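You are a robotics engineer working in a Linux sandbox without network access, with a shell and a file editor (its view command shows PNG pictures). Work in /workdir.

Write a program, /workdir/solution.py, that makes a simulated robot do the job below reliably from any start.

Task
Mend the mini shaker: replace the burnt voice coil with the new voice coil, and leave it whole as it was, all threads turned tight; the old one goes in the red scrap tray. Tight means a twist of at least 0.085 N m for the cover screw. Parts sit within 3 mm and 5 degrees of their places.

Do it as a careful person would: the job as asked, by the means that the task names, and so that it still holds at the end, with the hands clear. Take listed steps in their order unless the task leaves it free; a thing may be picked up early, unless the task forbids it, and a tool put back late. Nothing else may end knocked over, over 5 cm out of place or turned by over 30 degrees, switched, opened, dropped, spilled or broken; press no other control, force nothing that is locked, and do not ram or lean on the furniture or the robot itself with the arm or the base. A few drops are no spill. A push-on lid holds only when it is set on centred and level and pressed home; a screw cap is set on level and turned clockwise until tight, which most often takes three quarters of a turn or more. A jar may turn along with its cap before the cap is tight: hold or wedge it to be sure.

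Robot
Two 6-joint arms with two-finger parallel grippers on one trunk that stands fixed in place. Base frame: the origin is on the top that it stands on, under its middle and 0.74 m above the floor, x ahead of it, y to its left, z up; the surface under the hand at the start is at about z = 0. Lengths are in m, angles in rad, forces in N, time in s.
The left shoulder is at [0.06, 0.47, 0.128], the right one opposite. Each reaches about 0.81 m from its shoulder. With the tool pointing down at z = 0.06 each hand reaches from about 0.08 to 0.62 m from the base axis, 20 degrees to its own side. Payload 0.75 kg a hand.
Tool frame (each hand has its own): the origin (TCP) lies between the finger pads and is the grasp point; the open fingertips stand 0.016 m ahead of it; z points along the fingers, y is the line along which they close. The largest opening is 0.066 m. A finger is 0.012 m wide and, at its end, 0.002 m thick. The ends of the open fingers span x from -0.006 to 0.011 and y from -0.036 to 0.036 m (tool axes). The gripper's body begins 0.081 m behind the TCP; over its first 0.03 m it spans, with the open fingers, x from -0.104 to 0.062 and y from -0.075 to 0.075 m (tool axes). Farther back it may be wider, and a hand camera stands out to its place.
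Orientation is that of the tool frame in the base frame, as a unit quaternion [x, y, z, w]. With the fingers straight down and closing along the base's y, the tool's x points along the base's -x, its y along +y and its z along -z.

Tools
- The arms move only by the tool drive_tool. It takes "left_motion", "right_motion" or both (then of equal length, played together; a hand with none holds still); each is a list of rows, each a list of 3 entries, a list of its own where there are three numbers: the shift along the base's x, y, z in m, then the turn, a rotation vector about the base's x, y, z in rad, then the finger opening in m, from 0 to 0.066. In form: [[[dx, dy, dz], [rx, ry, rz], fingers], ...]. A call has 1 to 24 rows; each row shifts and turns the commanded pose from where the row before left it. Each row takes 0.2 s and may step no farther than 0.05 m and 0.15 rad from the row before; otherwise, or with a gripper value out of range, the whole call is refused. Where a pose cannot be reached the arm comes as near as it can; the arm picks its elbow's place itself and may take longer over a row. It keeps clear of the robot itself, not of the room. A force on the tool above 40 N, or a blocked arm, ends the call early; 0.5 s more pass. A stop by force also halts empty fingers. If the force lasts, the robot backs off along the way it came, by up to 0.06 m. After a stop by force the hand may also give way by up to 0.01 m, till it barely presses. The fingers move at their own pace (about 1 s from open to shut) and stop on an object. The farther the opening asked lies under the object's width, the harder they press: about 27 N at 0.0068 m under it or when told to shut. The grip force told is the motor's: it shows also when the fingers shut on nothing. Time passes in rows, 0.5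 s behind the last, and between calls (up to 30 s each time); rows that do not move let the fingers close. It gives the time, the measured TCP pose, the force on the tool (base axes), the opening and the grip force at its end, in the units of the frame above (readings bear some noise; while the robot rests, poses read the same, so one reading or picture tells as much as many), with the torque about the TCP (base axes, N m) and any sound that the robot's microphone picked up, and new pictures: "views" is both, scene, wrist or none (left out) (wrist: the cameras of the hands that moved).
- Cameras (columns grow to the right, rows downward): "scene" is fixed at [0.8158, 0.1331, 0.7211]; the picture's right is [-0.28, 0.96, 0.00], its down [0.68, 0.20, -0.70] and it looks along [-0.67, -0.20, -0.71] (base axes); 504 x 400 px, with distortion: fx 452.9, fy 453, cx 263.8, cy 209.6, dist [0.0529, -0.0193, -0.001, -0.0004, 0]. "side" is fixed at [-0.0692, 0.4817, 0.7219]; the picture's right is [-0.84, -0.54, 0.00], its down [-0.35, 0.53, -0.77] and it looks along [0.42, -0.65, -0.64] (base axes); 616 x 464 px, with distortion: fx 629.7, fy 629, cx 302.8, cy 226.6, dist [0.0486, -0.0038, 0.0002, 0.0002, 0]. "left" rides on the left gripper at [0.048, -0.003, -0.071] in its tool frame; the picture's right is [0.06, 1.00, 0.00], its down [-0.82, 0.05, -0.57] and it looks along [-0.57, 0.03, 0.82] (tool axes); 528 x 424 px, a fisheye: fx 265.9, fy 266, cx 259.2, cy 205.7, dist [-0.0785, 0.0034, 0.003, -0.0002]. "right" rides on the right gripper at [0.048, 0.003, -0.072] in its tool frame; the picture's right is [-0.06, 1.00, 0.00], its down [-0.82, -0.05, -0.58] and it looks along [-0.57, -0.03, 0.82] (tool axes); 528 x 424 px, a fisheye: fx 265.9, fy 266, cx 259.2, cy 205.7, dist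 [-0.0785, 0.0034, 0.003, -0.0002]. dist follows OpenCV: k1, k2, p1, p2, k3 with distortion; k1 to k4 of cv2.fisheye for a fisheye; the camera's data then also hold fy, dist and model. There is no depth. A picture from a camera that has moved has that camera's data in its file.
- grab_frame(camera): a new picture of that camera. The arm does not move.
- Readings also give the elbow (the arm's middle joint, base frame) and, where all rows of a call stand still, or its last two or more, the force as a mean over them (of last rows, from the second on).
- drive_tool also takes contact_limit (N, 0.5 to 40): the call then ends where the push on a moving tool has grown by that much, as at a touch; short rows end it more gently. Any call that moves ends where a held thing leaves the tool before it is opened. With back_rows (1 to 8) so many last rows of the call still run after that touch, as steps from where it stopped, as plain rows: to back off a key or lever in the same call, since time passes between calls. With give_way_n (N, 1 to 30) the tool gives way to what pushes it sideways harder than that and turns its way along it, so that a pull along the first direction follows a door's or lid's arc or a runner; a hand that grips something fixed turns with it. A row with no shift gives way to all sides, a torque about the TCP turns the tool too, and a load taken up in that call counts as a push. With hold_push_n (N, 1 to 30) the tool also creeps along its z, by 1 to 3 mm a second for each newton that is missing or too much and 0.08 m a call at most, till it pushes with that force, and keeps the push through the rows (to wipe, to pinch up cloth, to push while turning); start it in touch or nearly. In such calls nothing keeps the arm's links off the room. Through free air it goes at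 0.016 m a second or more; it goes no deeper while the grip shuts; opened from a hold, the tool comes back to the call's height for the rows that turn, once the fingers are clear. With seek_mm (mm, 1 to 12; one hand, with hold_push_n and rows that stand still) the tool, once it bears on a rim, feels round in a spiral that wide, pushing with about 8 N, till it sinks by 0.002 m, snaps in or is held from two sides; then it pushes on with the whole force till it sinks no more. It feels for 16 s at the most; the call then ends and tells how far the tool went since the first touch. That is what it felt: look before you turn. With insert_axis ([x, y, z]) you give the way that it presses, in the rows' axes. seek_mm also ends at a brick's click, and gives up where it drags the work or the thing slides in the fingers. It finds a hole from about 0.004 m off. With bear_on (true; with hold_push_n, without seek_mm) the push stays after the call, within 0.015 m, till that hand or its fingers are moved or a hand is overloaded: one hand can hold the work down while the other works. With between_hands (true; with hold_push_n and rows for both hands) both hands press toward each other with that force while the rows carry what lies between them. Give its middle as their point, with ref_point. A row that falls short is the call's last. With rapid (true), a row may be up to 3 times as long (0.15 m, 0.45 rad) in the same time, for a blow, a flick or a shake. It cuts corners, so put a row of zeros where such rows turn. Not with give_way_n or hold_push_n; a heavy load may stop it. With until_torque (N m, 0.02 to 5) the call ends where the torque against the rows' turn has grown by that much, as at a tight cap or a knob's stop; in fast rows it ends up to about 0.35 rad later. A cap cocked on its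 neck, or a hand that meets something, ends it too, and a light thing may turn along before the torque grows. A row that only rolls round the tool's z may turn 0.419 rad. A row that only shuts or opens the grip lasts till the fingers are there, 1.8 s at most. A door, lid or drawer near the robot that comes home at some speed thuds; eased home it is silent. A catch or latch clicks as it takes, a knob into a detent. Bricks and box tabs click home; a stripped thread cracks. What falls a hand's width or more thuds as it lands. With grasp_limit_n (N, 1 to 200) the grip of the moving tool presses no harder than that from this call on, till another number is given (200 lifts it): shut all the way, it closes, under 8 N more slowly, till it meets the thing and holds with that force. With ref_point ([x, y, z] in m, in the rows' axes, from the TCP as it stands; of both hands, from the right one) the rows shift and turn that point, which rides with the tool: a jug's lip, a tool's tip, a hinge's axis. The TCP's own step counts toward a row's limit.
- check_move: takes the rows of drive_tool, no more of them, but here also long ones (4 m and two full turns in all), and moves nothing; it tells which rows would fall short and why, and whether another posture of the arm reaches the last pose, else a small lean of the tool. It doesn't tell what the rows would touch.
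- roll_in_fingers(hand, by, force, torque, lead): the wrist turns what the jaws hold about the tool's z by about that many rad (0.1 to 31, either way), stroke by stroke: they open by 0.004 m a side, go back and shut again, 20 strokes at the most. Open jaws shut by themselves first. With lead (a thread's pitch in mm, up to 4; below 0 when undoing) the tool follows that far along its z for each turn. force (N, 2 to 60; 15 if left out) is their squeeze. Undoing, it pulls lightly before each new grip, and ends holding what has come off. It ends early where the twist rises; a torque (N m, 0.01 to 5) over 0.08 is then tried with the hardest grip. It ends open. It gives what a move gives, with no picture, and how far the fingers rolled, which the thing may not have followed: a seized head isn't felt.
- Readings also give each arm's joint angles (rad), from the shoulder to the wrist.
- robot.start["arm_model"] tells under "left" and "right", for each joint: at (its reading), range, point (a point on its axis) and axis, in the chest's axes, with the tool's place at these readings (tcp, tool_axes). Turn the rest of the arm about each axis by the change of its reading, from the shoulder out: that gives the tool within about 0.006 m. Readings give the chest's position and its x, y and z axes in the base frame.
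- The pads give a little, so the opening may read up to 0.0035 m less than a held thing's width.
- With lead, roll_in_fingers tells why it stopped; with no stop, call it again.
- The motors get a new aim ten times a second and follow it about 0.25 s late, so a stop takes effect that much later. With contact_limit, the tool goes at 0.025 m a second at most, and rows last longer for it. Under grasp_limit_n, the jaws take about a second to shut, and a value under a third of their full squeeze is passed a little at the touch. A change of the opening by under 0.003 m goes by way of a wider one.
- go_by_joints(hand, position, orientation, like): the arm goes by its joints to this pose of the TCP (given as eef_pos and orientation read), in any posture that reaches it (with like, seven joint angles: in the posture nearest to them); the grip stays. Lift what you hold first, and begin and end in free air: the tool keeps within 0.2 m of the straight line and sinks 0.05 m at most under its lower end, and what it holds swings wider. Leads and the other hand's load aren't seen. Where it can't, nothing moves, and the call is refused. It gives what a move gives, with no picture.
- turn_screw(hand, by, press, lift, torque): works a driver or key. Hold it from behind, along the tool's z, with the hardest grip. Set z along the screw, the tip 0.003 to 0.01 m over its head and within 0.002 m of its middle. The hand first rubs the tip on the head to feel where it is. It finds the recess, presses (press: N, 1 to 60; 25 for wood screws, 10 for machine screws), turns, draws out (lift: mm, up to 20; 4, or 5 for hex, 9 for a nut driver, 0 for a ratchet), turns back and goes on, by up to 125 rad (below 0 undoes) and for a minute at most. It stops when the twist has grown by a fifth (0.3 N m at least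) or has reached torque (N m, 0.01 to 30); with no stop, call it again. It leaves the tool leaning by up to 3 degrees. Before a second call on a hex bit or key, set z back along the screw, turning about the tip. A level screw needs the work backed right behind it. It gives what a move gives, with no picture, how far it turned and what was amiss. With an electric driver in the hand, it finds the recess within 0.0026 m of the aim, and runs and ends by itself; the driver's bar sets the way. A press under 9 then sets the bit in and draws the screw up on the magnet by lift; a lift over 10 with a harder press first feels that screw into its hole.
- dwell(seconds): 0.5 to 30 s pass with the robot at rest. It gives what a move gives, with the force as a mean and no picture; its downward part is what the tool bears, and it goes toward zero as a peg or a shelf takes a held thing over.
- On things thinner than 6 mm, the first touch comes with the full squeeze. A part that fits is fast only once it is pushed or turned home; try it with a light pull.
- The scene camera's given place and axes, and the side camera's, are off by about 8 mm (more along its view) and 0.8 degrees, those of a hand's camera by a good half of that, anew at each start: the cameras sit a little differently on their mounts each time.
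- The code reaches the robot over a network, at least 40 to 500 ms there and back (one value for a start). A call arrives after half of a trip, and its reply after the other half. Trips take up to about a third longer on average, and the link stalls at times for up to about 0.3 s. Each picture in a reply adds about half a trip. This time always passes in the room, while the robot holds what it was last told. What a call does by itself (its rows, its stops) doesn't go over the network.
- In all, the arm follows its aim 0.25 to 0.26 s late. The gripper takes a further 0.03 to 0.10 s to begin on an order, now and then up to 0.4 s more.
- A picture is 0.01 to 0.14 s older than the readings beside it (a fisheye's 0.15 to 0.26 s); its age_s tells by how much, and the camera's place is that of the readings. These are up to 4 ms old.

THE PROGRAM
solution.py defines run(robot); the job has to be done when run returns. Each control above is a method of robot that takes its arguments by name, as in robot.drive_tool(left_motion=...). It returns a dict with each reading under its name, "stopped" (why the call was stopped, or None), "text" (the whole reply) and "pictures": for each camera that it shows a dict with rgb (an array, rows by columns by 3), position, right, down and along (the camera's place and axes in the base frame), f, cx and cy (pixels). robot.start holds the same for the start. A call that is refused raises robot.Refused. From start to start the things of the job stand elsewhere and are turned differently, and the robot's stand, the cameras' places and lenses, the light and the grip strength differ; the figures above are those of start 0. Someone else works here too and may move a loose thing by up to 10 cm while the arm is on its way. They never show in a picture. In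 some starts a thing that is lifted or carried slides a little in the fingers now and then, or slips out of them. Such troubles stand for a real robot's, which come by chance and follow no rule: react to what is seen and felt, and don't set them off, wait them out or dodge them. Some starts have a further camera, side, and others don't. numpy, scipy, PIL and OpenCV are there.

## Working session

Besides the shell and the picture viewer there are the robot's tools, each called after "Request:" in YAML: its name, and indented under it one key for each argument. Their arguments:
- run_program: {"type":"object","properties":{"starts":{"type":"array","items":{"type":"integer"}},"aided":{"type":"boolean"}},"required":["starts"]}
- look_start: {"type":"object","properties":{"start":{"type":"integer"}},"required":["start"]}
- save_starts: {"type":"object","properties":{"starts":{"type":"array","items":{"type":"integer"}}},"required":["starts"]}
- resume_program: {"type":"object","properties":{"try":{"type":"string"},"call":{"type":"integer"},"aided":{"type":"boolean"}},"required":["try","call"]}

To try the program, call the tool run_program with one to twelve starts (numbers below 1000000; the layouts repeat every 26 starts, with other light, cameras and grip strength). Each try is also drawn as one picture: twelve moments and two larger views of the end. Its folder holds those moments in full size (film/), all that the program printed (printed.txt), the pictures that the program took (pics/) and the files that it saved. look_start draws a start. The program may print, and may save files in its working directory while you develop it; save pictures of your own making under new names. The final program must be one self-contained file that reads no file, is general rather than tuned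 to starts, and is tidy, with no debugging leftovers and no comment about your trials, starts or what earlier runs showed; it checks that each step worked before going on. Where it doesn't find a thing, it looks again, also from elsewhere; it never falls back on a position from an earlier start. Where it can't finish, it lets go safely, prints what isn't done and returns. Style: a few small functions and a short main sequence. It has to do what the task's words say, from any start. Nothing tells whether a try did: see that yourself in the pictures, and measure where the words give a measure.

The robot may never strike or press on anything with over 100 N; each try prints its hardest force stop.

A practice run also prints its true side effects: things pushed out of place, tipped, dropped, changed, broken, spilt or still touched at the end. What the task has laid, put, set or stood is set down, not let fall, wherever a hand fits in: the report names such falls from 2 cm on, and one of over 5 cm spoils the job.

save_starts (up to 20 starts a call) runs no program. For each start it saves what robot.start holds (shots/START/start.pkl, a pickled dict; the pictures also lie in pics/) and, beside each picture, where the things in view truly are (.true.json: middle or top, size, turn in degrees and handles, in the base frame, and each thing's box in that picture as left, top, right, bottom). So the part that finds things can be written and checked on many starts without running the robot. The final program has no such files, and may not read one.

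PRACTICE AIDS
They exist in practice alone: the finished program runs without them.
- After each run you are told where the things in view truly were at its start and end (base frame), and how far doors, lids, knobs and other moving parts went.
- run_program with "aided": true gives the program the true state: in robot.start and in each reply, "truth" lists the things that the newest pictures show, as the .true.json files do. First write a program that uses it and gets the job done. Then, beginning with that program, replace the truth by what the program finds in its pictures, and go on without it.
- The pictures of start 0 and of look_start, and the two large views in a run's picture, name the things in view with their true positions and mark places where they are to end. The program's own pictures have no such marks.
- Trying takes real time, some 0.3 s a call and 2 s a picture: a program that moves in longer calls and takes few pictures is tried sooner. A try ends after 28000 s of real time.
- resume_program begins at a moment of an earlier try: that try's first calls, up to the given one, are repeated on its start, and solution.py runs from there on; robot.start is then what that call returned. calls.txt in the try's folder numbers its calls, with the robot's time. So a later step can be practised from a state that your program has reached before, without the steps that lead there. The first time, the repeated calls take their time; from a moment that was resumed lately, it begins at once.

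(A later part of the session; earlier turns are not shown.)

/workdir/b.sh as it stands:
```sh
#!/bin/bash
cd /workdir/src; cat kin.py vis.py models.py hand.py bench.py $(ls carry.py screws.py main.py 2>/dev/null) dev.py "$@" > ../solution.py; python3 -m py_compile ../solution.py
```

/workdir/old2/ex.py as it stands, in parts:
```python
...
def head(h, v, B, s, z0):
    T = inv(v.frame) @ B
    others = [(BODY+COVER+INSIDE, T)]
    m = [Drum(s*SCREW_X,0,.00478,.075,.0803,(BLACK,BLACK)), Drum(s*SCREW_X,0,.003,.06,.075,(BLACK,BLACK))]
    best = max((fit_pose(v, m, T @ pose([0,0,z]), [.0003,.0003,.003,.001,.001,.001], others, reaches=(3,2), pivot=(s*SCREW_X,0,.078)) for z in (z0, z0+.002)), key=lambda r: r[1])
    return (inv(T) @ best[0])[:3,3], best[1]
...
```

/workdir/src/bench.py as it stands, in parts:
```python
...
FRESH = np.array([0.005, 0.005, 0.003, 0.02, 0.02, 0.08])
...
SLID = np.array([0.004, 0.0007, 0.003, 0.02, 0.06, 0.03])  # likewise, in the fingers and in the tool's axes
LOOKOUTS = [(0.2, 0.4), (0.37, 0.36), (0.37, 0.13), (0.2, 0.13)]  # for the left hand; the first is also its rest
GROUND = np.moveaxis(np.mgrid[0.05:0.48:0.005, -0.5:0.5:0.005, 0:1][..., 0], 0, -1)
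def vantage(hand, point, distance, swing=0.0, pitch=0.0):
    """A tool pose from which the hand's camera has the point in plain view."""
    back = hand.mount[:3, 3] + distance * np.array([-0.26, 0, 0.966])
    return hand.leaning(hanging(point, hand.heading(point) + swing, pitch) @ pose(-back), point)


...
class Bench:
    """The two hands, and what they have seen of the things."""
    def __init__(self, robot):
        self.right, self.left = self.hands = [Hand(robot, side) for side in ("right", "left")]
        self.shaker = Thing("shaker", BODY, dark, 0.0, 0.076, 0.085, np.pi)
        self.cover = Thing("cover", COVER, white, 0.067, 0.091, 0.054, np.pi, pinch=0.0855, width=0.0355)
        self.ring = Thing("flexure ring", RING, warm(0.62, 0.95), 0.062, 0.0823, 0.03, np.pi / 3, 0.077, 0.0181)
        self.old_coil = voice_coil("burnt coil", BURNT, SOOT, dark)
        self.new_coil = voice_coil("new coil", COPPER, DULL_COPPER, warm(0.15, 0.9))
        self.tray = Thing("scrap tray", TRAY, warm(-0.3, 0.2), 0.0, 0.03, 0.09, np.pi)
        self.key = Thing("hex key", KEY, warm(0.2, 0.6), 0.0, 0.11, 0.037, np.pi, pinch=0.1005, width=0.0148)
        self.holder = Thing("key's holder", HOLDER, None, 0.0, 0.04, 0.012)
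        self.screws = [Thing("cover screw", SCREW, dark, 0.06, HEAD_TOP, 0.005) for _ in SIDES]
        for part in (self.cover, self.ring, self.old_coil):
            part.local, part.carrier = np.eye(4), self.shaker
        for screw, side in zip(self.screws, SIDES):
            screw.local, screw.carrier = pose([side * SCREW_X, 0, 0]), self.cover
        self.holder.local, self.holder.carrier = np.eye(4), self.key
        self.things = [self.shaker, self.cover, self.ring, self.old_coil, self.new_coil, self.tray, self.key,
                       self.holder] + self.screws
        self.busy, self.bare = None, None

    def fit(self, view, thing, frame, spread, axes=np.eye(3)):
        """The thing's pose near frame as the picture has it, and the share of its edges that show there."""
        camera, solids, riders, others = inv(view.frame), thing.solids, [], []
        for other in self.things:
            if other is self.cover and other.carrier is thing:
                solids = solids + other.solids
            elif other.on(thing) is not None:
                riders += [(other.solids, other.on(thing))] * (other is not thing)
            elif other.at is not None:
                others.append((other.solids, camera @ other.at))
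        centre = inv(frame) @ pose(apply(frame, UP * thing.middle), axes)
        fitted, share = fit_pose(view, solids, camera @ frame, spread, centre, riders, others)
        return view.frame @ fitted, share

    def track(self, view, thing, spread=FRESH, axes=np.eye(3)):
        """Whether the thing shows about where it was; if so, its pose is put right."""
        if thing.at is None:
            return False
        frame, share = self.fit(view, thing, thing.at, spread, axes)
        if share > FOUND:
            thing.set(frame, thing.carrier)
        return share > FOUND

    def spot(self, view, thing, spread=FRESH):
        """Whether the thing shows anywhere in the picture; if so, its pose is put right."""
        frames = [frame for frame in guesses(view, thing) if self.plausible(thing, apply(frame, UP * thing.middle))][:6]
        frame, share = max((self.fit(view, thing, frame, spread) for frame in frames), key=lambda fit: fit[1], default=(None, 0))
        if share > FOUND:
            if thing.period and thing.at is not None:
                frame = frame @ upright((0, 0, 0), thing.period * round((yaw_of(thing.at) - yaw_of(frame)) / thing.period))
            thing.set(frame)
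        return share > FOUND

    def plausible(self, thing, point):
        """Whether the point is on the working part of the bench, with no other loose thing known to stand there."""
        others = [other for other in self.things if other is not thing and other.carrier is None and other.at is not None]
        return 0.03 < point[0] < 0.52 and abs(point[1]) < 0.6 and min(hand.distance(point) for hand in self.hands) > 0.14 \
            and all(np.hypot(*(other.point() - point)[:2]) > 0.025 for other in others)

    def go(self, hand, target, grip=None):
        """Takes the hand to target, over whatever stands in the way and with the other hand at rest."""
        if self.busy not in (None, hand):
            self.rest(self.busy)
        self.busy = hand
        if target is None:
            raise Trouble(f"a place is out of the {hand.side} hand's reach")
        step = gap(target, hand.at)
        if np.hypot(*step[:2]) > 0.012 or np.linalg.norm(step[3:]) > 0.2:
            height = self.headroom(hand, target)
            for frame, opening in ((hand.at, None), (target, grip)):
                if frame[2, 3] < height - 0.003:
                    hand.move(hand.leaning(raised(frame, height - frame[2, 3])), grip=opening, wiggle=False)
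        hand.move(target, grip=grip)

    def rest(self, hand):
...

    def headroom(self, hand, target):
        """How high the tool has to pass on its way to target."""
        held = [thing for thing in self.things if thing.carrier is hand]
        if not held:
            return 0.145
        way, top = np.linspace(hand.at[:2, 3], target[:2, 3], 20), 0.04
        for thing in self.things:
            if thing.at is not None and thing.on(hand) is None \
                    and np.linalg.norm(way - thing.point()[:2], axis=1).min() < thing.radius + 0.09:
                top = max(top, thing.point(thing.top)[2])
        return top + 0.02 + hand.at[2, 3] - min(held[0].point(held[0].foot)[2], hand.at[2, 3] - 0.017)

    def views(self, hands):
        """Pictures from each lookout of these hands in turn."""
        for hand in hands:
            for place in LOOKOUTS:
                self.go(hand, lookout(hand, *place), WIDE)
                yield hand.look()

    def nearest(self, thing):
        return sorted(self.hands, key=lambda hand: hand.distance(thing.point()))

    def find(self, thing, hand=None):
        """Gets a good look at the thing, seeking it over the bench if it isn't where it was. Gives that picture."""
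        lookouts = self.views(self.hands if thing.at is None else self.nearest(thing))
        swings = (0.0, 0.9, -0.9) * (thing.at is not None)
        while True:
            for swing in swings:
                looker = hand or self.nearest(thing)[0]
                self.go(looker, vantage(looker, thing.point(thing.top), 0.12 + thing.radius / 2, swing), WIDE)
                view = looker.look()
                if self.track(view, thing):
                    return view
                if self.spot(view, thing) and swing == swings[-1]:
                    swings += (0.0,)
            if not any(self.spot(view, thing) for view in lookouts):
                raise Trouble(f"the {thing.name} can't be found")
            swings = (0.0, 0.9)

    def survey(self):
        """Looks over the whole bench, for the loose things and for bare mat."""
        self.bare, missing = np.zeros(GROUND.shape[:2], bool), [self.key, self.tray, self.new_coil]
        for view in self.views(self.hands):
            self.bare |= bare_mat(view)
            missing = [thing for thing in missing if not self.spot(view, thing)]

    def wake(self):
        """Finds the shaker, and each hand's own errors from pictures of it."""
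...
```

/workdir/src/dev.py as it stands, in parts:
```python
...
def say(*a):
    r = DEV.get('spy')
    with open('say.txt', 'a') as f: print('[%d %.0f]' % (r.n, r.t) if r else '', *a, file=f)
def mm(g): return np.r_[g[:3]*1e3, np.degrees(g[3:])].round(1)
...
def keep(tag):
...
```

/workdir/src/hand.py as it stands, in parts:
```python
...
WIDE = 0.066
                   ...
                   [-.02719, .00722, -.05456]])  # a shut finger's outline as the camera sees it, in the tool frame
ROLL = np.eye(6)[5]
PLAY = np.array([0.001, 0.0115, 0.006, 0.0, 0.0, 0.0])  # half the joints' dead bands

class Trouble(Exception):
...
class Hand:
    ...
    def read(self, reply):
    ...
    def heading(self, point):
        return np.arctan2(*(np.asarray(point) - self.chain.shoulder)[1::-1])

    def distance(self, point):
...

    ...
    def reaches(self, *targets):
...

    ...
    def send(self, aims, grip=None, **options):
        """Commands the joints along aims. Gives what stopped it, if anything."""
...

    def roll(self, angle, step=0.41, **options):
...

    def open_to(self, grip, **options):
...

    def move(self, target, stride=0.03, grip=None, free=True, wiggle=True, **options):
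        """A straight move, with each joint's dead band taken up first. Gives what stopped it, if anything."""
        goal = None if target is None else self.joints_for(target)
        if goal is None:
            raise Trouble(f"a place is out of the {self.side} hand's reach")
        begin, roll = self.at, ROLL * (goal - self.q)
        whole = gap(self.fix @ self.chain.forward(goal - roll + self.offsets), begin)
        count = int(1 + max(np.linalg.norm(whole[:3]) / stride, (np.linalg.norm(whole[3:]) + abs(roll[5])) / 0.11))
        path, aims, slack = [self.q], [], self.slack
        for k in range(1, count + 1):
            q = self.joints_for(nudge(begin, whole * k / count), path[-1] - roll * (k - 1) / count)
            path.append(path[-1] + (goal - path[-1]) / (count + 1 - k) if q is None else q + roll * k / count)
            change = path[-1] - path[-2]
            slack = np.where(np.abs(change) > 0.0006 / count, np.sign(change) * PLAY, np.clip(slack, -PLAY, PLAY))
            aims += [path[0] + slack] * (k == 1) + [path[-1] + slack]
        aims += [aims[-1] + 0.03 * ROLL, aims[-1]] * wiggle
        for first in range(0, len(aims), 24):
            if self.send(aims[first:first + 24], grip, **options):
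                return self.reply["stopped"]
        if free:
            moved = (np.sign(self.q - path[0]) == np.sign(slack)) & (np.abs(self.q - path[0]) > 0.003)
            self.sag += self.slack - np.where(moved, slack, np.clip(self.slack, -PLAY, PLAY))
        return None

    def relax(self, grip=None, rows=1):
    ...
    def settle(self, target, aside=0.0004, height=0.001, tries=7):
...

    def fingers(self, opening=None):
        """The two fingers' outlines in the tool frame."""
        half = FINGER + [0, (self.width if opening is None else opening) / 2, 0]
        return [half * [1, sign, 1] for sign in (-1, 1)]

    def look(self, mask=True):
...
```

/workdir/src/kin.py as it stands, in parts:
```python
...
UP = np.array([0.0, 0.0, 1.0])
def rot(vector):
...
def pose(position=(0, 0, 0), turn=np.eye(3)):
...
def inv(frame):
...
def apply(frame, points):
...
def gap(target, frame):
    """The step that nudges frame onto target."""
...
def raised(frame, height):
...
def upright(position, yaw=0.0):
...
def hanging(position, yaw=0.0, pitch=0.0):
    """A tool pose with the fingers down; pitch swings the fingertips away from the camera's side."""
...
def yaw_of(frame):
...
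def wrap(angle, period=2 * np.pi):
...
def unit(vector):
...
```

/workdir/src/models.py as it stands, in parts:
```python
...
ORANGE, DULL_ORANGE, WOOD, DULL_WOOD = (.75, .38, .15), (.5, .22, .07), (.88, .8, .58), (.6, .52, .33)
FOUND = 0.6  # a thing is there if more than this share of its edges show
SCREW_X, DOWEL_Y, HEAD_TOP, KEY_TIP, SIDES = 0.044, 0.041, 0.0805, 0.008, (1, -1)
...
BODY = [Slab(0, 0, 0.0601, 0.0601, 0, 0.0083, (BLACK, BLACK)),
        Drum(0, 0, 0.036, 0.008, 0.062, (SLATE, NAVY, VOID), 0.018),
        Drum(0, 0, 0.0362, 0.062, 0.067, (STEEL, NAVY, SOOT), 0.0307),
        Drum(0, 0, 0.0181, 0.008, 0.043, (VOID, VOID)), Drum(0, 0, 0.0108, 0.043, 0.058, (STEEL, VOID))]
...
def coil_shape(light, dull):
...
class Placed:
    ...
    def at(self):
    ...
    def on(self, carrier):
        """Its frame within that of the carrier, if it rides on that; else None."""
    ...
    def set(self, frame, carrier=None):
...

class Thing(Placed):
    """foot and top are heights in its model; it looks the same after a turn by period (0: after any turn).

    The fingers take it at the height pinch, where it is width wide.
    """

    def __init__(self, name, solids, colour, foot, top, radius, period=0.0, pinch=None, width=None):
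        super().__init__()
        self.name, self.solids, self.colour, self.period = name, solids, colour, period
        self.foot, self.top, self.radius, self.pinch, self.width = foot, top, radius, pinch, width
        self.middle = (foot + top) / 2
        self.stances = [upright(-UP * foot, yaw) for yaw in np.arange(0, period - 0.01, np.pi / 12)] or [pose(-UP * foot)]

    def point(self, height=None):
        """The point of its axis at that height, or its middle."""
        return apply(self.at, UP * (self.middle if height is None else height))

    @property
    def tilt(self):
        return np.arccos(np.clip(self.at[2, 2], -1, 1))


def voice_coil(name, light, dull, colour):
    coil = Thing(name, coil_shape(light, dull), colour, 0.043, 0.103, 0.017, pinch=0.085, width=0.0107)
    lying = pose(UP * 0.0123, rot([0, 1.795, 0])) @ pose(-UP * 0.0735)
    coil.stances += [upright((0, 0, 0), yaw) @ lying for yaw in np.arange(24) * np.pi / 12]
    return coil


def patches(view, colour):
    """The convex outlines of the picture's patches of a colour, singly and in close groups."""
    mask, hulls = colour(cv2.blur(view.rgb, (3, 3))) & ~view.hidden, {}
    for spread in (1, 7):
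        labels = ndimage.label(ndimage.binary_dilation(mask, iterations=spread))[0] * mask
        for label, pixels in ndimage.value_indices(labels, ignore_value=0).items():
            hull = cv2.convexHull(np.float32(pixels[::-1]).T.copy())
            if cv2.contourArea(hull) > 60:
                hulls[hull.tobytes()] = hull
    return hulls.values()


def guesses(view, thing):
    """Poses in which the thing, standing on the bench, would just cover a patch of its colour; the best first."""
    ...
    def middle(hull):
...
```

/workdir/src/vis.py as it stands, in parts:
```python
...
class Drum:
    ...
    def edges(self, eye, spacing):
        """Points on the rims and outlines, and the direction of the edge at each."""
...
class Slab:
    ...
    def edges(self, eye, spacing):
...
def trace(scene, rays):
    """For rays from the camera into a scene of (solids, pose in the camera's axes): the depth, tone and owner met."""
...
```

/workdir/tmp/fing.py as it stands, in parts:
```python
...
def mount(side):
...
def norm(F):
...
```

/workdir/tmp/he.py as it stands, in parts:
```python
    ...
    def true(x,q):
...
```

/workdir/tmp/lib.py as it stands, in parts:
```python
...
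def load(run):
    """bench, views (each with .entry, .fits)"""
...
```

View /workdir/start0/pics/000_scene.png

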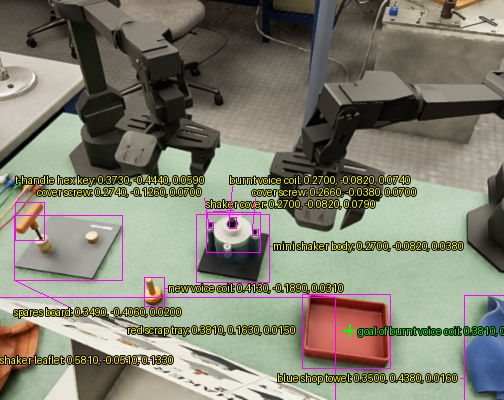

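```bash
cd /workdir && wc -l old2/* old/ex.py && cat old2/ex.py old2/e5.py old2/e6.py old2/e7.py
```

```text
   23 old2/e1.py
   49 old2/e2.py
   17 old2/e3.py
   32 old2/e4.py
   13 old2/e5.py
   25 old2/e6.py
   40 old2/e7.py
   69 old2/ex.py
   27 old2/x1.py
   69 old/ex.py
  364 total
def say(*a): print(*a)
def mm(g): return np.r_[g[:3]*1e3, np.degrees(g[3:])].round(2)
def sight(h, B, model, first=False):
    v = h.look(); T = inv(v.frame) @ B
    if first:
        w=(v.rgb.min(2)>0.62*np.percentile(v.rgb.min(2),99)/0.9+0.08).astype(np.uint8)
        n,l,s,c=cv2.connectedComponentsWithStats(w); e=v.pixels(apply(T,[0,0,.077]))
        k=min((k for k in range(1,n) if s[k,4]>1500),key=lambda k:np.linalg.norm(c[k]-e))
        T = pose(turn=rot(np.cross(v.rays(e),v.rays(c[k])))) @ T
    T2, share, ev = fit_pose(v, model, T, np.repeat([.02,.1],3) if first else np.repeat([.003,.01],3), reaches=(16,10,6,3,2,2) if first else (6,3,2,2), pivot=(0,0,.075))
    before = h.at
    if share > .5: h.learn(B @ inv(T2))
    say('  sight share %.2f' % share, mm(gap(h.at, before)))
    return v
def setup(robot):
    b = truth(robot.start, 'mini shaker body')[0]; c = np.array(b['centre']); c[2] = 0
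    B = upright(c, np.radians(b['yaw']))
    R, L = Hand(robot,'right'), Hand(robot,'left')
    a, o = (R, L) if c[1] < 0.02 else (L, R)
    s = 1 if a is R else -1
    o.jump(hanging([0.25, 0.40*s, 0.25], -0.3*s))
    hd = a.heading(c)
    a.jump(hanging(c+[0,0,0.22], hd)); say('after jump', a.slack*1e3); a.move(hanging(c+[0,0,0.16], hd)); a.relax()
    say('mount', a.find_mount(a.look(False)), mm(gap(a.mount, a.told_mount)))
    sight(a, B, BODY+COVER+INSIDE+HEADS, True)
    return a, o, B, hd
def extra(r): return [l for l in r['text'].split('\n') if not l.startswith(('left_','right_','chest','time'))]
def tr(name): return [(t['centre'], t['yaw'], t['tilt']) for t in truth(TRUTH[0], name)]

_drive = Hand.drive
def _logged(self, steps, grip=None, **k):
    q, c = self.q.copy(), self.command.copy(); r = _drive(self, steps, grip, **k)
    note(side=self.side, q0=q, c0=c, c1=self.command.copy(), sag=self.sag.copy(), q1=self.q.copy(), at=self.at); return r
Hand.drive = _logged
_look = Hand.look
def _looked(self, *a, **k):
    v = _look(self, *a, **k); note(side=self.side, view=v.frame.copy(), at=self.at, mount=self.mount, hidden=v.hidden); return v
Hand.look = _looked
def head(h, v, B, s, z0):
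    T = inv(v.frame) @ B
    others = [(BODY+COVER+INSIDE, T)]
    m = [Drum(s*SCREW_X,0,.00478,.075,.0803,(BLACK,BLACK)), Drum(s*SCREW_X,0,.003,.06,.075,(BLACK,BLACK))]
    best = max((fit_pose(v, m, T @ pose([0,0,z]), [.0003,.0003,.003,.001,.001,.001], others, reaches=(3,2), pivot=(s*SCREW_X,0,.078)) for z in (z0, z0+.002)), key=lambda r: r[1])
    return (inv(T) @ best[0])[:3,3], best[1]
def tq(a): return a.reply[a.side+'_wrist_torque']
def undo_all(a, B, hd):
    M = BODY+COVER+INSIDE
    for s in (1,-1):
        S = apply(B, [s*SCREW_X, 0, 0])
        y0 = hd - 2.7; rise = 0
        a.move(hanging(S+[0,0,.135], hd), grip=0.018); sight(a, B, M)
        T = hanging(S+[0,0,.105], y0); a.move(T); a.settle(T); sight(a, B, M)
        for k in range(9):
            T = hanging(S+[0,0,.0925+rise], y0)
            a.settle(T, .0007, .0013); a.open_to(0); a.roll(-5.4); a.open_to(0.018)
            rise = min(rise+.00086, .006)
            if k < 8: a.roll(5.4)
        a.move(pose([0,0,.04]) @ a.at)
def keep(robot, tag, **k):
    hands = [v for v in k.values() if isinstance(v, Hand)]
    st = {n: ({x: y for x, y in v.__dict__.items() if x not in ('robot','chain','reply')} if isinstance(v, Hand) else v) for n, v in k.items()}
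    st['_start'] = {x: y for x, y in START[0].items() if x != 'truth'}
    _pk.dump(st, open(f'state_{tag}.pkl', 'wb')); say('kept', tag, 'at call', robot.n)
def back(robot, path):
    st = _pk.load(open(path, 'rb')); real = robot.start; robot.start = START[0] = st.pop('_start')
    for n, v in st.items():
        if isinstance(v, dict) and 'offsets' in v:
            h = Hand(robot, v['side']); h.__dict__.update(v); st[n] = h
    return st
def run(robot):
    robot = Spy(robot); rng = np.random.default_rng(1)
    try:
        a = Hand(robot,'right')
        for c in ([.3,-.15,.14],[.33,-.03,.13]):
            T0 = hanging(c, .9); a.move(T0)
            for k in range(12):
                T = nudge(T0, np.r_[rng.normal(0,.003,2), .012*(k%2), 0,0,0])
                n=len(LOG); a.move(T, .005); a.settle(T)
                E = [gap(e['at'],T) for e in LOG[n:] if e['name']=='note']
                a.relax(rows=10)
                say(k, ' '.join('%.1f/%+.1f'%(np.hypot(*e[:2])*1e3,e[2]*1e3) for e in E), '| later', mm(gap(a.at,T)))
    finally: dump()
def run(robot):
    robot = Spy(robot)
    try:
        a, o, B, hd = setup(robot); M = BODY+COVER+INSIDE
        undo_all(a, B, hd)
        c = B[:3,3]; yaw = yaw_of(B); yaw = hd + wrap(yaw - hd, np.pi)
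        a.move(hanging(c+[0,0,.14], yaw), grip=.055); sight(a, B, M)
        T = hanging(c+[0,0,.096], yaw); a.move(T, .01); a.settle(T); sight(a, B, M)
        say('cover w', a.open_to(0))
        a.move(pose([0,0,.02]) @ T, .005); a.move(pose([0,0,.06]) @ T, .01)
        P = np.array([.21,-.26,0])
        a.move(hanging(P+[0,0,.15], yaw)); a.move(hanging(P+[0,0,.05], yaw)); a.look()
        for z in (.040,.035,.032,.030,.028,.026):
            T = hanging(P+[0,0,z], yaw); a.move(T, .003, free=z>.036)
            say(z, mm(gap(a.at, T)), a.force, (a.slack*1e3).round())
        a.look(); say(tr('cover screw'), tr('shaker cover'))
        a.relax(); a.open_to(.055); a.look(); say(tr('cover screw'), tr('shaker cover'))
        a.move(hanging(P+[0,0,.08], yaw), .01); a.look(); a.move(hanging(P+[0,0,.17], yaw), grip=WIDE)
        a.move(hanging(c+[0,0,.17], yaw))
        keep(robot, 'open', a=a, o=o, B=B, hd=hd, P=P, yaw=yaw)
        for dy, z, off, pitch in [(0,.17,0,0),(0,.14,0,0),(0,.125,.02,0),(1.2,.13,.02,0),(2.2,.13,.02,0),(-1.2,.13,.02,0),(-2.2,.13,.02,0),(-1,.14,-.03,-.4),(0,.14,-.02,-.5),(1,.14,-.03,-.4),(0,.14,.04,0)]:
            d = rot(UP*(hd+dy)) @ [off,0,z]
            try: a.move(hanging(c+d, hd+dy, pitch)); a.relax(); a.look()
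            except Trouble as e: say(e)
    finally: dump()
def tour(a, c, hd, z, views):
    for dy, dz, off, pitch in views:
        d = rot(UP*(hd+dy)) @ [off,0,z+dz]
        try: a.move(hanging(c+d, hd+dy, pitch), .045); a.relax(); a.look()
        except Trouble as e: say(e)
def run(robot):
    robot = Spy(robot)
    try:
        S = back(robot, '/workdir/runs/013_start4/state_open.pkl'); a,B,hd,yaw = S['a'],S['B'],S['hd'],S['yaw']; c = B[:3,3]
        M = [BODY[0]] + BODY[3:5]
        a.move(hanging(c+[0,0,.13], yaw), grip=.036); sight(a, B, M)
        T = hanging(c+[0,0,.086], yaw); a.move(T, .01); a.settle(T); a.look()
        say('ring w', a.open_to(0), mm(gap(a.at,T)))
        for z in (.005,.02,.055):
            a.move(pose([0,0,z]) @ T, .005); a.look()
            say(z, mm(gap(a.at, T)), a.force, a.width, tr('flexure ring'), tr('burnt voice coil'), extra(a.reply)[1:])
        P = np.array([.39,-.06,0]); P = np.array([.26,.0,0]); y2 = a.heading(P)
        a.move(hanging(P+[0,0,.14], y2)); a.move(hanging(P+[0,0,.04], y2)); a.look()
        a.move(hanging(P+[0,0,.0225], y2), .004, free=False); say(a.at[:3,3], a.force); a.relax(); a.open_to(.036)
        a.move(hanging(P+[0,0,.05], y2), .01); a.look(); say(tr('flexure ring'))
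        a.move(hanging(P+[0,0,.16], y2), grip=WIDE)
        V = [(0,0,0,0),(1.2,0,.01,0),(0,.0,-.02,-.5),(0,.0,-.06,0)]
        tour(a, c, hd, .135, V)
        a.move(hanging(c+[0,0,.135], yaw), grip=.03); sight(a, B, M)
        T = hanging(c+[0,0,.095], yaw); a.move(T, .01); a.settle(T); a.look()
        say('coil w', a.open_to(0), mm(gap(a.at,T)))
        for z in (.005,.02,.055):
            a.move(pose([0,0,z]) @ T, .005); a.look()
            say(z, mm(gap(a.at, T)), a.force, a.width, tr('burnt voice coil'), extra(a.reply)[1:])
        Q = np.array([.40,-.15,0]); y3 = a.heading(Q)
        a.move(hanging(Q+[0,0,.15], y3)); a.move(hanging(Q+[0,0,.07], y3)); a.look()
        a.move(hanging(Q+[0,0,.051], y3), .004, free=False); say(a.at[:3,3], a.force); a.relax(); a.open_to(.036)
        a.move(hanging(Q+[0,0,.09], y3), .01); a.look(); say(tr('burnt voice coil'))
        a.move(hanging(Q+[0,0,.15], y3), grip=WIDE)
        a.move(hanging(c+[0,0,.15], hd))
        keep(robot, 'empty', a=a, o=S['o'], B=B, hd=hd, P=S['P'], yaw=yaw, R=P, y2=y2)
        tour(a, c, hd, .11, V+[(1.2,0,-.02,0),(-1,0,-.04,0)])
        N = np.array([.375,-.261,0]); a.move(hanging(N+[0,0,.15], a.heading(N)))
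        tour(a, N, a.heading(N), .09, [(0,0,0,0),(0,0,-.04,0),(0,-.02,-.06,0),(0,0,-.02,-.5)])
    finally: dump()
```

View /workdir/runs/025_start3/film.png

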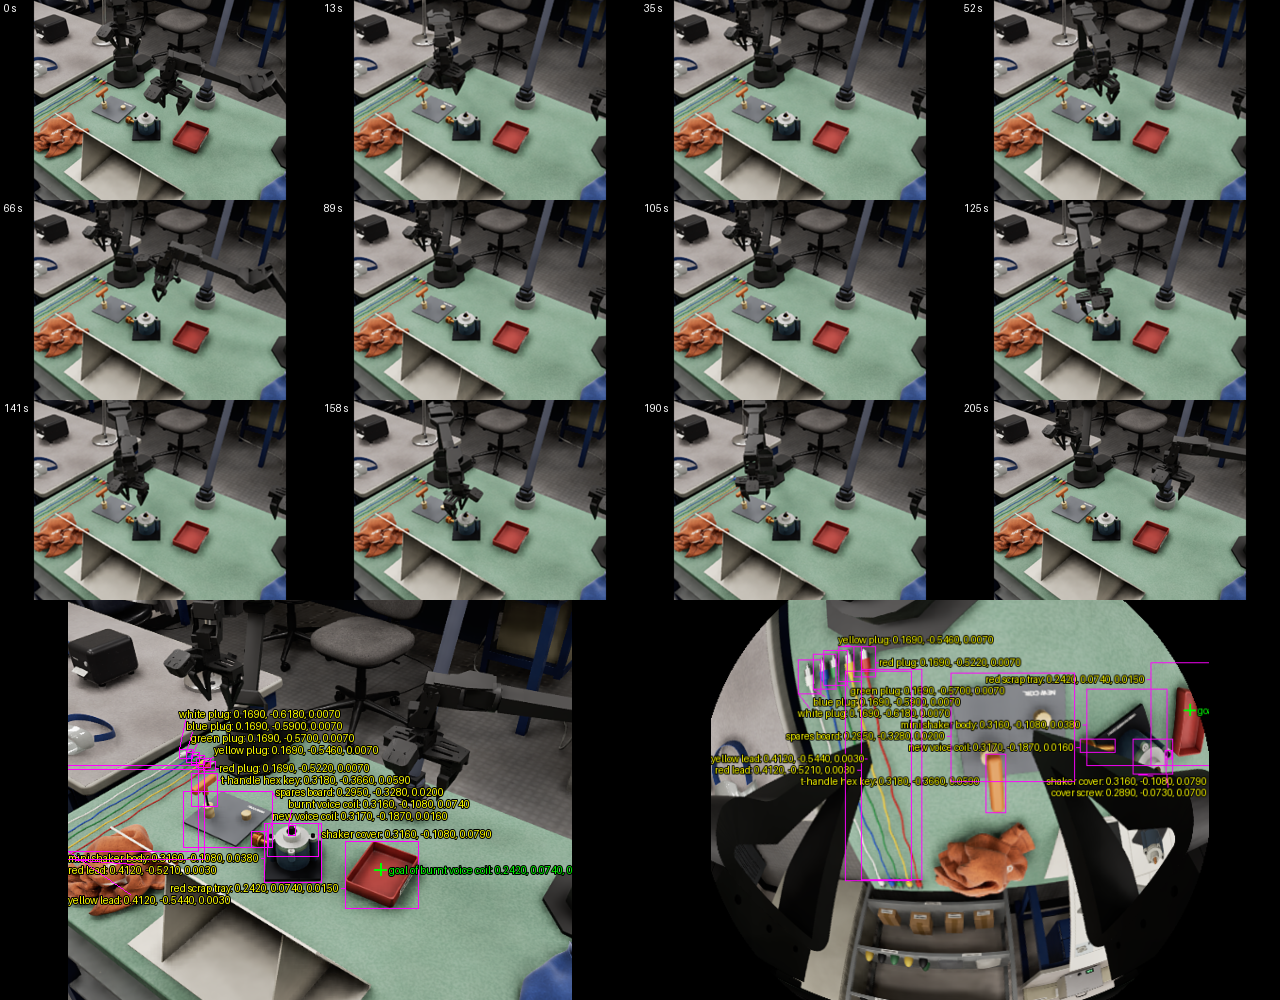

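```bash
cd /workdir && cat > tmp/reach.py <<'E'
exec(open('/workdir/tmp/lib.py').read())
b=Bench(_R); R=b.right; print(R.wrist, R.chain.limits)
PAD=np.array([.003,0,.009])
for s in range(26):
    T={}
    for f in glob.glob(f'/workdir/shots/{s}/pics/*.true.json'):
        d=json.load(open(f))
        for t in (d if isinstance(d,list) else d.get('things',[])):
            if 'centre' in t: T[t['name']]=t
    sh=T['mini shaker body']; k=T['t-handle hex key']; B=upright([*sh['centre'][:2],0],np.radians(sh['yaw']))
    ok=[]
    for p in np.arange(.35,.96,.05):
        P=[hanging([*k['centre'][:2],z],np.radians(k['yaw']),p)@pose(-PAD) for z in (.1,.15)]
        a=R.reaches(*P); P=[]
        for sd in SIDES:
            c=apply(B,[sd*SCREW_X,0,0])
            P+=[hanging([*c[:2],z],R.heading(c)+w,p)@pose(-PAD) for w in (-.8,0,.8) for z in (.167,.185)]
        ok.append('%s%s'%('k' if a else '-','s' if R.reaches(*P) else '-'))
    l=T['shaker leaflet']
    print(s,' '.join(ok), l['centre'], l.get('size'))
E
python3 tmp/reach.py
```

```text
[-0.  -0.  -0.2] [[-3.05  3.05]
 [-1.82  1.22]
 [ 0.03  3.11]
 [-3.05  3.05]
 [-1.83  2.2 ]
 [-3.05  3.05]]
0 ks ks ks ks ks ks ks ks ks ks ks ks ks [0.581, -0.051, 0.133] [0.42, 0.193, 0.265]
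1 ks ks ks ks ks ks ks ks ks ks ks ks ks [0.626, 0.029, 0.133] [0.42, 0.193, 0.265]
2 ks ks ks ks ks ks ks ks ks ks ks ks ks [0.58, -0.046, 0.133] [0.42, 0.193, 0.265]
3 ks ks ks ks ks ks ks ks ks ks ks ks ks [0.571, -0.011, 0.133] [0.42, 0.193, 0.265]
4 ks ks ks ks ks ks ks ks ks ks ks ks ks [0.587, -0.033, 0.133] [0.42, 0.193, 0.265]
5 ks ks ks ks ks ks ks ks ks ks ks ks ks [0.595, -0.076, 0.133] [0.42, 0.193, 0.265]
6 ks ks ks ks ks ks ks ks ks ks ks ks ks [0.601, -0.088, 0.133] [0.42, 0.193, 0.265]
7 ks ks ks ks ks ks ks ks ks ks ks ks ks [0.556, 0.027, 0.133] [0.42, 0.193, 0.265]
8 ks ks ks ks ks ks ks ks ks ks ks ks ks [0.548, -0.024, 0.133] [0.42, 0.193, 0.265]
9 ks ks ks ks ks ks ks ks ks ks ks ks ks [0.614, -0.097, 0.133] [0.42, 0.193, 0.265]
10 ks ks ks ks ks ks ks ks ks ks ks ks ks [0.56, -0.061, 0.133] [0.42, 0.193, 0.265]Traceback (most recent call last):
  File "/workdir/tmp/reach.py", line 19, in <module>
    l=T['shaker leaflet']
      ~^^^^^^^^^^^^^^^^^^
KeyError: 'shaker leaflet'
```

```bash
cd /workdir && sed -i "s/l=T\['shaker leaflet'\]/l=T.get('shaker leaflet',{'centre':0})/; s/, l.get('size'))/)/" tmp/reach.py && python3 tmp/reach.py | tail -15
```

```text
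11 k- k- k- k- k- k- k- ks ks ks ks ks ks 0
12 ks ks ks ks ks ks ks ks ks ks ks ks ks [0.571, -0.078, 0.133]
13 ks ks ks ks ks ks ks ks ks ks ks ks ks [0.557, 0.048, 0.133]
14 k- k- ks ks ks ks ks ks ks ks ks ks ks [0.591, -0.053, 0.133]
15 ks ks ks ks ks ks ks ks ks ks ks ks ks [0.605, 0.004, 0.133]
16 ks ks ks ks ks ks ks ks ks ks ks ks ks [0.542, 0.004, 0.133]
17 ks ks ks ks ks ks ks ks ks ks ks ks ks [0.584, -0.004, 0.133]
18 ks ks ks ks ks ks ks ks ks ks ks ks ks [0.603, -0.033, 0.133]
19 ks ks ks ks ks ks ks ks ks ks ks ks ks [0.562, 0.028, 0.133]
20 ks ks ks ks ks ks ks ks ks ks ks ks ks [0.617, -0.054, 0.133]
21 ks ks ks ks ks ks ks ks ks ks ks ks ks [0.626, -0.038, 0.133]
22 ks ks ks ks ks ks ks ks ks ks ks ks ks [0.56, -0.092, 0.133]
23 k- ks ks ks ks ks ks ks ks ks ks ks ks [0.609, -0.045, 0.133]
24 k- k- k- ks ks ks ks ks ks ks ks ks ks [0.55, 0.036, 0.133]
25 ks ks ks ks ks ks ks ks ks ks ks ks ks [0.565, -0.046, 0.133]
```

```bash
cd /workdir && python3 - <<'E'
import re
p='src/models.py'; s=open(p).read()
old=s[s.index('class Thing(Placed):'):s.index('def patches(')]
new='''class Thing(Placed):
    """foot and top are heights in its model; it looks the same after a turn by period (0: after any turn).

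    The fingers take it at the height pinch, where it is width wide. It meets its seat at gate above its place there.
    """

    def __init__(self, name, solids, colour, foot, top, period=0.0, pinch=None, width=None, gate=None):
        super().__init__()
        self.name, self.solids, self.colour, self.period = name, solids, colour, period
        self.foot, self.top, self.middle = foot, top, (foot + top) / 2
        self.pinch, self.width, self.gate = pinch, width, gate
        self.skin = np.vstack([solid.edges(UP, 0.004)[0] for solid in solids])
        self.radius = np.hypot(*self.skin[:, :2].T).max()
        self.stances = [upright(-UP * foot, yaw) for yaw in np.arange(0, period - 0.01, np.pi / 12)] or [pose(-UP * foot)]

    def point(self, height=None):
        """The point of its axis at that height, or its middle."""
        return apply(self.at, UP * (self.middle if height is None else height))

    @property
    def tilt(self):
        return np.arccos(np.clip(self.at[2, 2], -1, 1))


def voice_coil(name, light, dull, colour):
    coil = Thing(name, coil_shape(light, dull), colour, 0.043, 0.103, pinch=0.085, width=0.0107, gate=0.019)
    lying = pose(UP * 0.0123, rot([0, 1.795, 0])) @ pose(-UP * 0.0735)
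    coil.stances += [upright((0, 0, 0), yaw) @ lying for yaw in np.arange(24) * np.pi / 12]
    return coil


'''
s=s.replace(old,new); open(p,'w').write(s)

p='src/hand.py'; s=open(p).read()
s=s.replace('''ROLL = np.eye(6)[5]
''','''GIRTH = np.array([[-.0165, -.002, .009, .003], [.028, -.018, .018, .022], [.055, -.028, .03, .05], [.058, -.028, .07, .075],
                  [.079, -.028, .07, .075], [.081, -.104, .07, .075]])  # behind the TCP: least x, most x, a finger's thickness
PAD = np.array([0.003, 0.0, 0.009])  # the point between the pads that is put on a thing
ROLL = np.eye(6)[5]
''')
s=s.replace('''    def move(self, target, stride=0.03, grip=None, free=True, wiggle=True, **options):
        """A straight move, with each joint's dead band taken up first. Gives what stopped it, if anything."""''','''    def move(self, target, stride=0.03, grip=None, free=True, wiggle=True):
        """A straight move, with each joint's dead band taken up first. Through free air, it learns the joints' sag."""''')
s=s.replace('''            if self.send(aims[first:first + 24], grip, **options):
                return self.reply["stopped"]
''','''            if self.send(aims[first:first + 24], grip):
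                raise Trouble(f"the {self.side} hand was {self.reply['stopped']}")
''')
s=s.replace('''np.clip(self.slack, -PLAY, PLAY))
        return None
''','''np.clip(self.slack, -PLAY, PLAY))
''')
s=s.replace('''    def fingers(self, opening=None):''','''    def lower(self, target, give=0.002):
        """Sinks towards target in short steps, till it trails by give or is well past. Gives the height that is left."""
        left = lambda: self.at[2, 3] - target[2, 3]
        for height in np.arange(left() - give, -0.008, -give):
            self.move(raised(target, height), free=False, wiggle=False)
            if left() - height > give:
                break
        return left()

    def fingers(self, opening=None):''')
open(p,'w').write(s)

p='src/bench.py'; s=open(p).read()
s=s.replace('''"shaker", BODY, dark, 0.0, 0.076, 0.085, np.pi)''','''"shaker", BODY, dark, 0.0, 0.076, np.pi)''')
s=s.replace('''0.067, 0.091, 0.054, np.pi, pinch=0.0855, width=0.0355)''','''0.067, 0.091, np.pi, pinch=0.0855, width=0.0355, gate=0.016)''')
s=s.replace('''0.062, 0.0823, 0.03, np.pi / 3, 0.077, 0.0181)''','''0.062, 0.0823, np.pi / 3, 0.077, 0.0181, gate=0.041)''')
s=s.replace('''0.0, 0.03, 0.09, np.pi)''','''0.0, 0.03, np.pi)''')
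s=s.replace('''0.0, 0.11, 0.037, np.pi, pinch=0.1005, width=0.0148)''','''0.0, 0.11, np.pi, pinch=0.1005, width=0.0148, gate=0.032)''')
s=s.replace('''None, 0.0, 0.04, 0.012)''','''None, 0.0, 0.04)''').replace('''0.06, HEAD_TOP, 0.005)''','''0.06, HEAD_TOP)''')
s=s.replace('''    back = hand.mount[:3, 3] + distance * np.array([-0.26, 0, 0.966])
''','''    back = hand.mount[:3, 3] + max(distance, OVER + 0.073 - point[2]) * np.array([-0.26, 0, 0.966])
''')
s=s.replace('''LOOKOUTS = [''','''SLANTED = np.array([0.005, 0.005, 0.005, 0.12, 0.12, 0.12])  # likewise, for a thing that doesn't stand upright
OVER = 0.14  # at this height an empty hand passes over everything
LOOKOUTS = [''')
s=s.replace("            return 0.145\n","            return OVER\n")
old=s[s.index('    def track('):s.index('    def go(')]
new='''    def track(self, view, thing, spread=FRESH, axes=np.eye(3)):
        """Whether the thing shows about where it was; if so, its pose is put right."""
        frame, share = self.fit(view, thing, thing.at, spread, axes)
        if share > FOUND:
            thing.set(frame, thing.carrier)
        return share > FOUND

    def spot(self, view, thing, spread=FRESH):
        """Whether the thing shows anywhere in the picture; if so, its pose is put right."""
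        frames = [frame for frame in guesses(view, thing) if self.plausible(view, thing, apply(frame, UP * thing.middle))]
        frame, share = max((self.fit(view, thing, frame, spread) for frame in frames[:6]), key=lambda fit: fit[1], default=(None, 0))
        if share > SURE:
            if thing.period and thing.at is not None:
                frame = frame @ upright((0, 0, 0), thing.period * round((yaw_of(thing.at) - yaw_of(frame)) / thing.period))
            thing.set(frame)
        return share > SURE

    def plausible(self, view, thing, point):
        """Whether the point is on the working part of the bench, and not in or behind another thing."""
        others = [(other.solids, inv(view.frame) @ other.at) for other in self.around(thing)]
        hidden = np.isfinite(trace(others, unit(apply(inv(view.frame), [point])))[0][0])
        return 0.03 < point[0] < 0.52 and abs(point[1]) < 0.6 and min(hand.distance(point) for hand in self.hands) > 0.14 \\
            and not hidden

    def around(self, carrier):
        """The things of known place that neither are the carrier nor ride on it."""
        return [thing for thing in self.things if thing.at is not None and thing.on(carrier) is None]

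    def held(self, hand):
        return next((thing for thing in self.things if thing.carrier is hand), None)

    def clear(self, tool, opening, taken):
        """Whether a gripper at that pose keeps off the bench and off everything but the thing that it takes."""
        points = np.vstack([apply(thing.at, thing.skin) for thing in self.around(taken)] + [GROUND.reshape(-1, 3) - 0.002 * UP])
        x, y, z = apply(inv(tool), points).T
        least, most, thick = (np.interp(-z, GIRTH[:, 0], column) for column in GIRTH.T[1:])
        beyond = np.abs(y) - opening / 2
        return not np.any((z < 0.018) & (z > -0.15) & (x > least - 0.003) & (x < most + 0.003) & (beyond < thick + 0.003)
                          & ((beyond > -0.012) | (z < -0.05)))

'''
s=s.replace(old,new)
s=s.replace('''        centre = inv(frame) @ pose(apply''','''        if frame[2, 2] < 0.9 and thing.carrier is None:
            spread = np.maximum(spread, SLANTED)
        centre = inv(frame) @ pose(apply''')
old=s[s.index('    def headroom('):s.index('    def views(')]
new='''    def headroom(self, hand, target):
        """How high the tool has to pass on its way to target."""
        held = self.held(hand)
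        if held is None:
            return OVER
        way, top = np.linspace(hand.at[:2, 3], target[:2, 3], 20), 0.04
        for thing in self.around(hand):
            if np.linalg.norm(way - thing.point()[:2], axis=1).min() < thing.radius + 0.1:
                top = max(top, thing.point(thing.top)[2])
        return top + 0.02 + max(hand.at[2, 3] - apply(held.at, held.skin)[:, 2].min(), 0.017)

'''
s=s.replace(old,new)
old=s[s.index('    def find('):s.index('    def survey(')]
new='''    def inspect(self, thing, hand):
        """A close picture that shows the thing where it was, or near there; None if there is none."""
        for swing in (0.0, 0.9, -0.9, 0.0):
            self.go(hand, vantage(hand, thing.point(thing.top), 0.12 + thing.radius / 2, swing), WIDE)
            view = hand.look()
            if self.track(view, thing):
                return view
            self.spot(view, thing)
        return None

    def find(self, thing, hand=None):
        """Gets a good look at the thing, seeking it over the bench if it isn't where it was."""
        lookouts = self.views(self.hands if thing.at is None else self.nearest(thing))
        while thing.at is None or not self.inspect(thing, hand or self.nearest(thing)[0]):
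            if not any(self.spot(view, thing) for view in lookouts):
                raise Trouble(f"the {thing.name} can't be found")

'''
s=s.replace(old,new)
open(p,'w').write(s)
p='src/models.py'; s=open(p).read()
s=s.replace("FOUND = 0.6  # a thing is there if more than this share of its edges show","FOUND, SURE = 0.6, 0.75  # the share of a thing's edges that must show where it is expected, and anywhere else")
open(p,'w').write(s)
E
cat > src/screws.py <<'E'


# ---------------------------------------------------------------- the screws

STROKE, LEAD, LOOSE, ASTRIDE = 5.4, 0.001, 0.0053, 0.018
ALONG = np.array([0.0003, 0.0003, 0.003, 0.001, 0.001, 0.001])  # how far off a screw's pose may be


def rise(screw):
    return screw.local[2, 3]


def read_screw(bench, view, screw):
    """Whether the picture shows the shaker and this screw; if so, the screw's rise is put right."""
    if not bench.track(view, bench.shaker):
        return False
    fits = [bench.fit(view, screw, raised(screw.at, height - rise(screw)), ALONG) for height in (0.001, 0.003, 0.005)]
    frame, share = max(fits, key=lambda fit: fit[1])
    if share > FOUND:
        screw.local[2, 3] = (inv(bench.cover.at) @ frame)[2, 3]
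    return share > FOUND


def astride(screw, yaw):
    """The tool's pose with the fingertips beside the screw's head."""
    return hanging(screw.point(max(0.0935 - rise(screw), 0.0925)), yaw)


def face(hand, yaw):
    """Rolls the open fingers to that yaw, by the way that the wrist allows."""
    heading = hand.heading(hand.at[:3, 3])
    angle = wrap(yaw_of(hand.at) - heading) - wrap(yaw - heading)
    if abs(angle) > 0.01 and hand.roll(angle, until_torque=0.25):
        raise Trouble("the fingers caught on the shaker")


def strokes(bench, screw):
    """Keeps the nearest hand over the screw and looks at it; each time it is sent an angle, turns the screw by that."""
    hand = bench.nearest(screw)[0]
    bench.find(bench.shaker, hand)
    heading, outward = hand.heading(screw.point()), (screw.point() - bench.shaker.point())[1::-1]
    watch = heading + np.clip(wrap(np.arctan2(*outward) - heading), -STROKE / 2, STROKE / 2)
    bench.go(hand, raised(astride(screw, heading), 0.02), ASTRIDE)
    for _ in range(16):
        face(hand, watch)
        if not read_screw(bench, hand.look(), screw):
            raise Trouble("a cover screw isn't where it should be")
        angle = yield rise(screw)
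        face(hand, heading + angle / 2)
        hand.settle(astride(screw, heading + angle / 2), 0.0007, 0.0013)
        if 0.005 < hand.open_to(0.0) < 0.011:
            hand.roll(angle)
        hand.open_to(ASTRIDE)
    raise Trouble("a cover screw doesn't follow the fingers")


def undo(bench, screw):
    turner, spare = strokes(bench, screw), 2
    height = next(turner)
    while spare:
        spare -= height > LOOSE
        height = turner.send(-STROKE)


def run_in(bench, screw):
    turner = strokes(bench, screw)
    height = next(turner)
    while height > 0.00025:
        height = turner.send(min(STROKE, 2 * np.pi * height / LEAD + 1))
E
cat > src/carry.py <<'E'


# ---------------------------------------------------------------- carrying

LIFT = 0.055  # straight up by this, any part is clear of its seat
SWINGS = (0.0, 0.5, -0.5, 1.0, -1.0, 1.6, -1.6, 2.2, -2.2, 2.8, -2.8)
SPIRAL = [np.zeros(3)] * 2 + [rot(UP * 2.4 * k) @ [0.0005 * np.sqrt(k), 0, 0] for k in range(2, 10)]


def gripping(thing, frame, yaw, pitch):
    """The tool's pose in which the fingers have the thing, standing at frame."""
    return hanging(apply(frame, UP * thing.pinch), yaw, pitch) @ pose(-PAD)


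def opening_for(thing):
    return thing.width + 0.018


def workable(bench, hand, thing, frame, yaw, pitch):
    tool = gripping(thing, frame, yaw, pitch)
    return hand.reaches(raised(tool, LIFT + 0.005), raised(tool, -0.008)) and bench.clear(tool, opening_for(thing), thing)


def plan(bench, thing, goal, keep_yaw):
    """The hand and its pitch, and its yaws at both ends, for taking the thing to goal; None if no hand can."""
    ends = (thing.at, goal)
    for pitch in np.arange(0, 0.75, 0.1):
        for hand in sorted(bench.hands, key=lambda hand: max(hand.distance(end[:3, 3]) for end in ends)):
            first, last = ((yaw for yaw in hand.heading(end[:3, 3]) + np.array(SWINGS)
                            if workable(bench, hand, thing, end, yaw, pitch)) for end in ends)
            for yaw in last:
                turn = yaw_of(goal) - yaw_of(thing.at)
                begin = next(first, None) if not keep_yaw else yaw - turn
                if begin is not None and workable(bench, hand, thing, thing.at, begin, pitch):
                    return hand, pitch, begin, yaw
    return None
E
cat > src/t2.py <<'E'
_rs = read_screw
def read_screw(bench, view, screw):
    r = _rs(bench, view, screw); h = bench.busy
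    say('screw', r, 'rise %.2f' % (rise(screw)*1e3), 'miss', mm(gap(h.at, astride(screw, yaw_of(h.at))))[:3]); return r
@dev
def run(robot):
    b = Bench(robot); b.wake(); b.survey(); keep('surveyed')
    for s in b.screws: undo(b, s)
    b.go(b.busy, raised(b.busy.at, .03)); keep('undone')
    for t in (b.key, b.new_coil, b.tray):
        try: b.find(t); say('FOUND', t.name, t.point()*1e3, np.degrees([yaw_of(t.at), t.tilt]))
        except Trouble as e: say(e)
E
./b.sh t2.py
```

```text
(no output)
```

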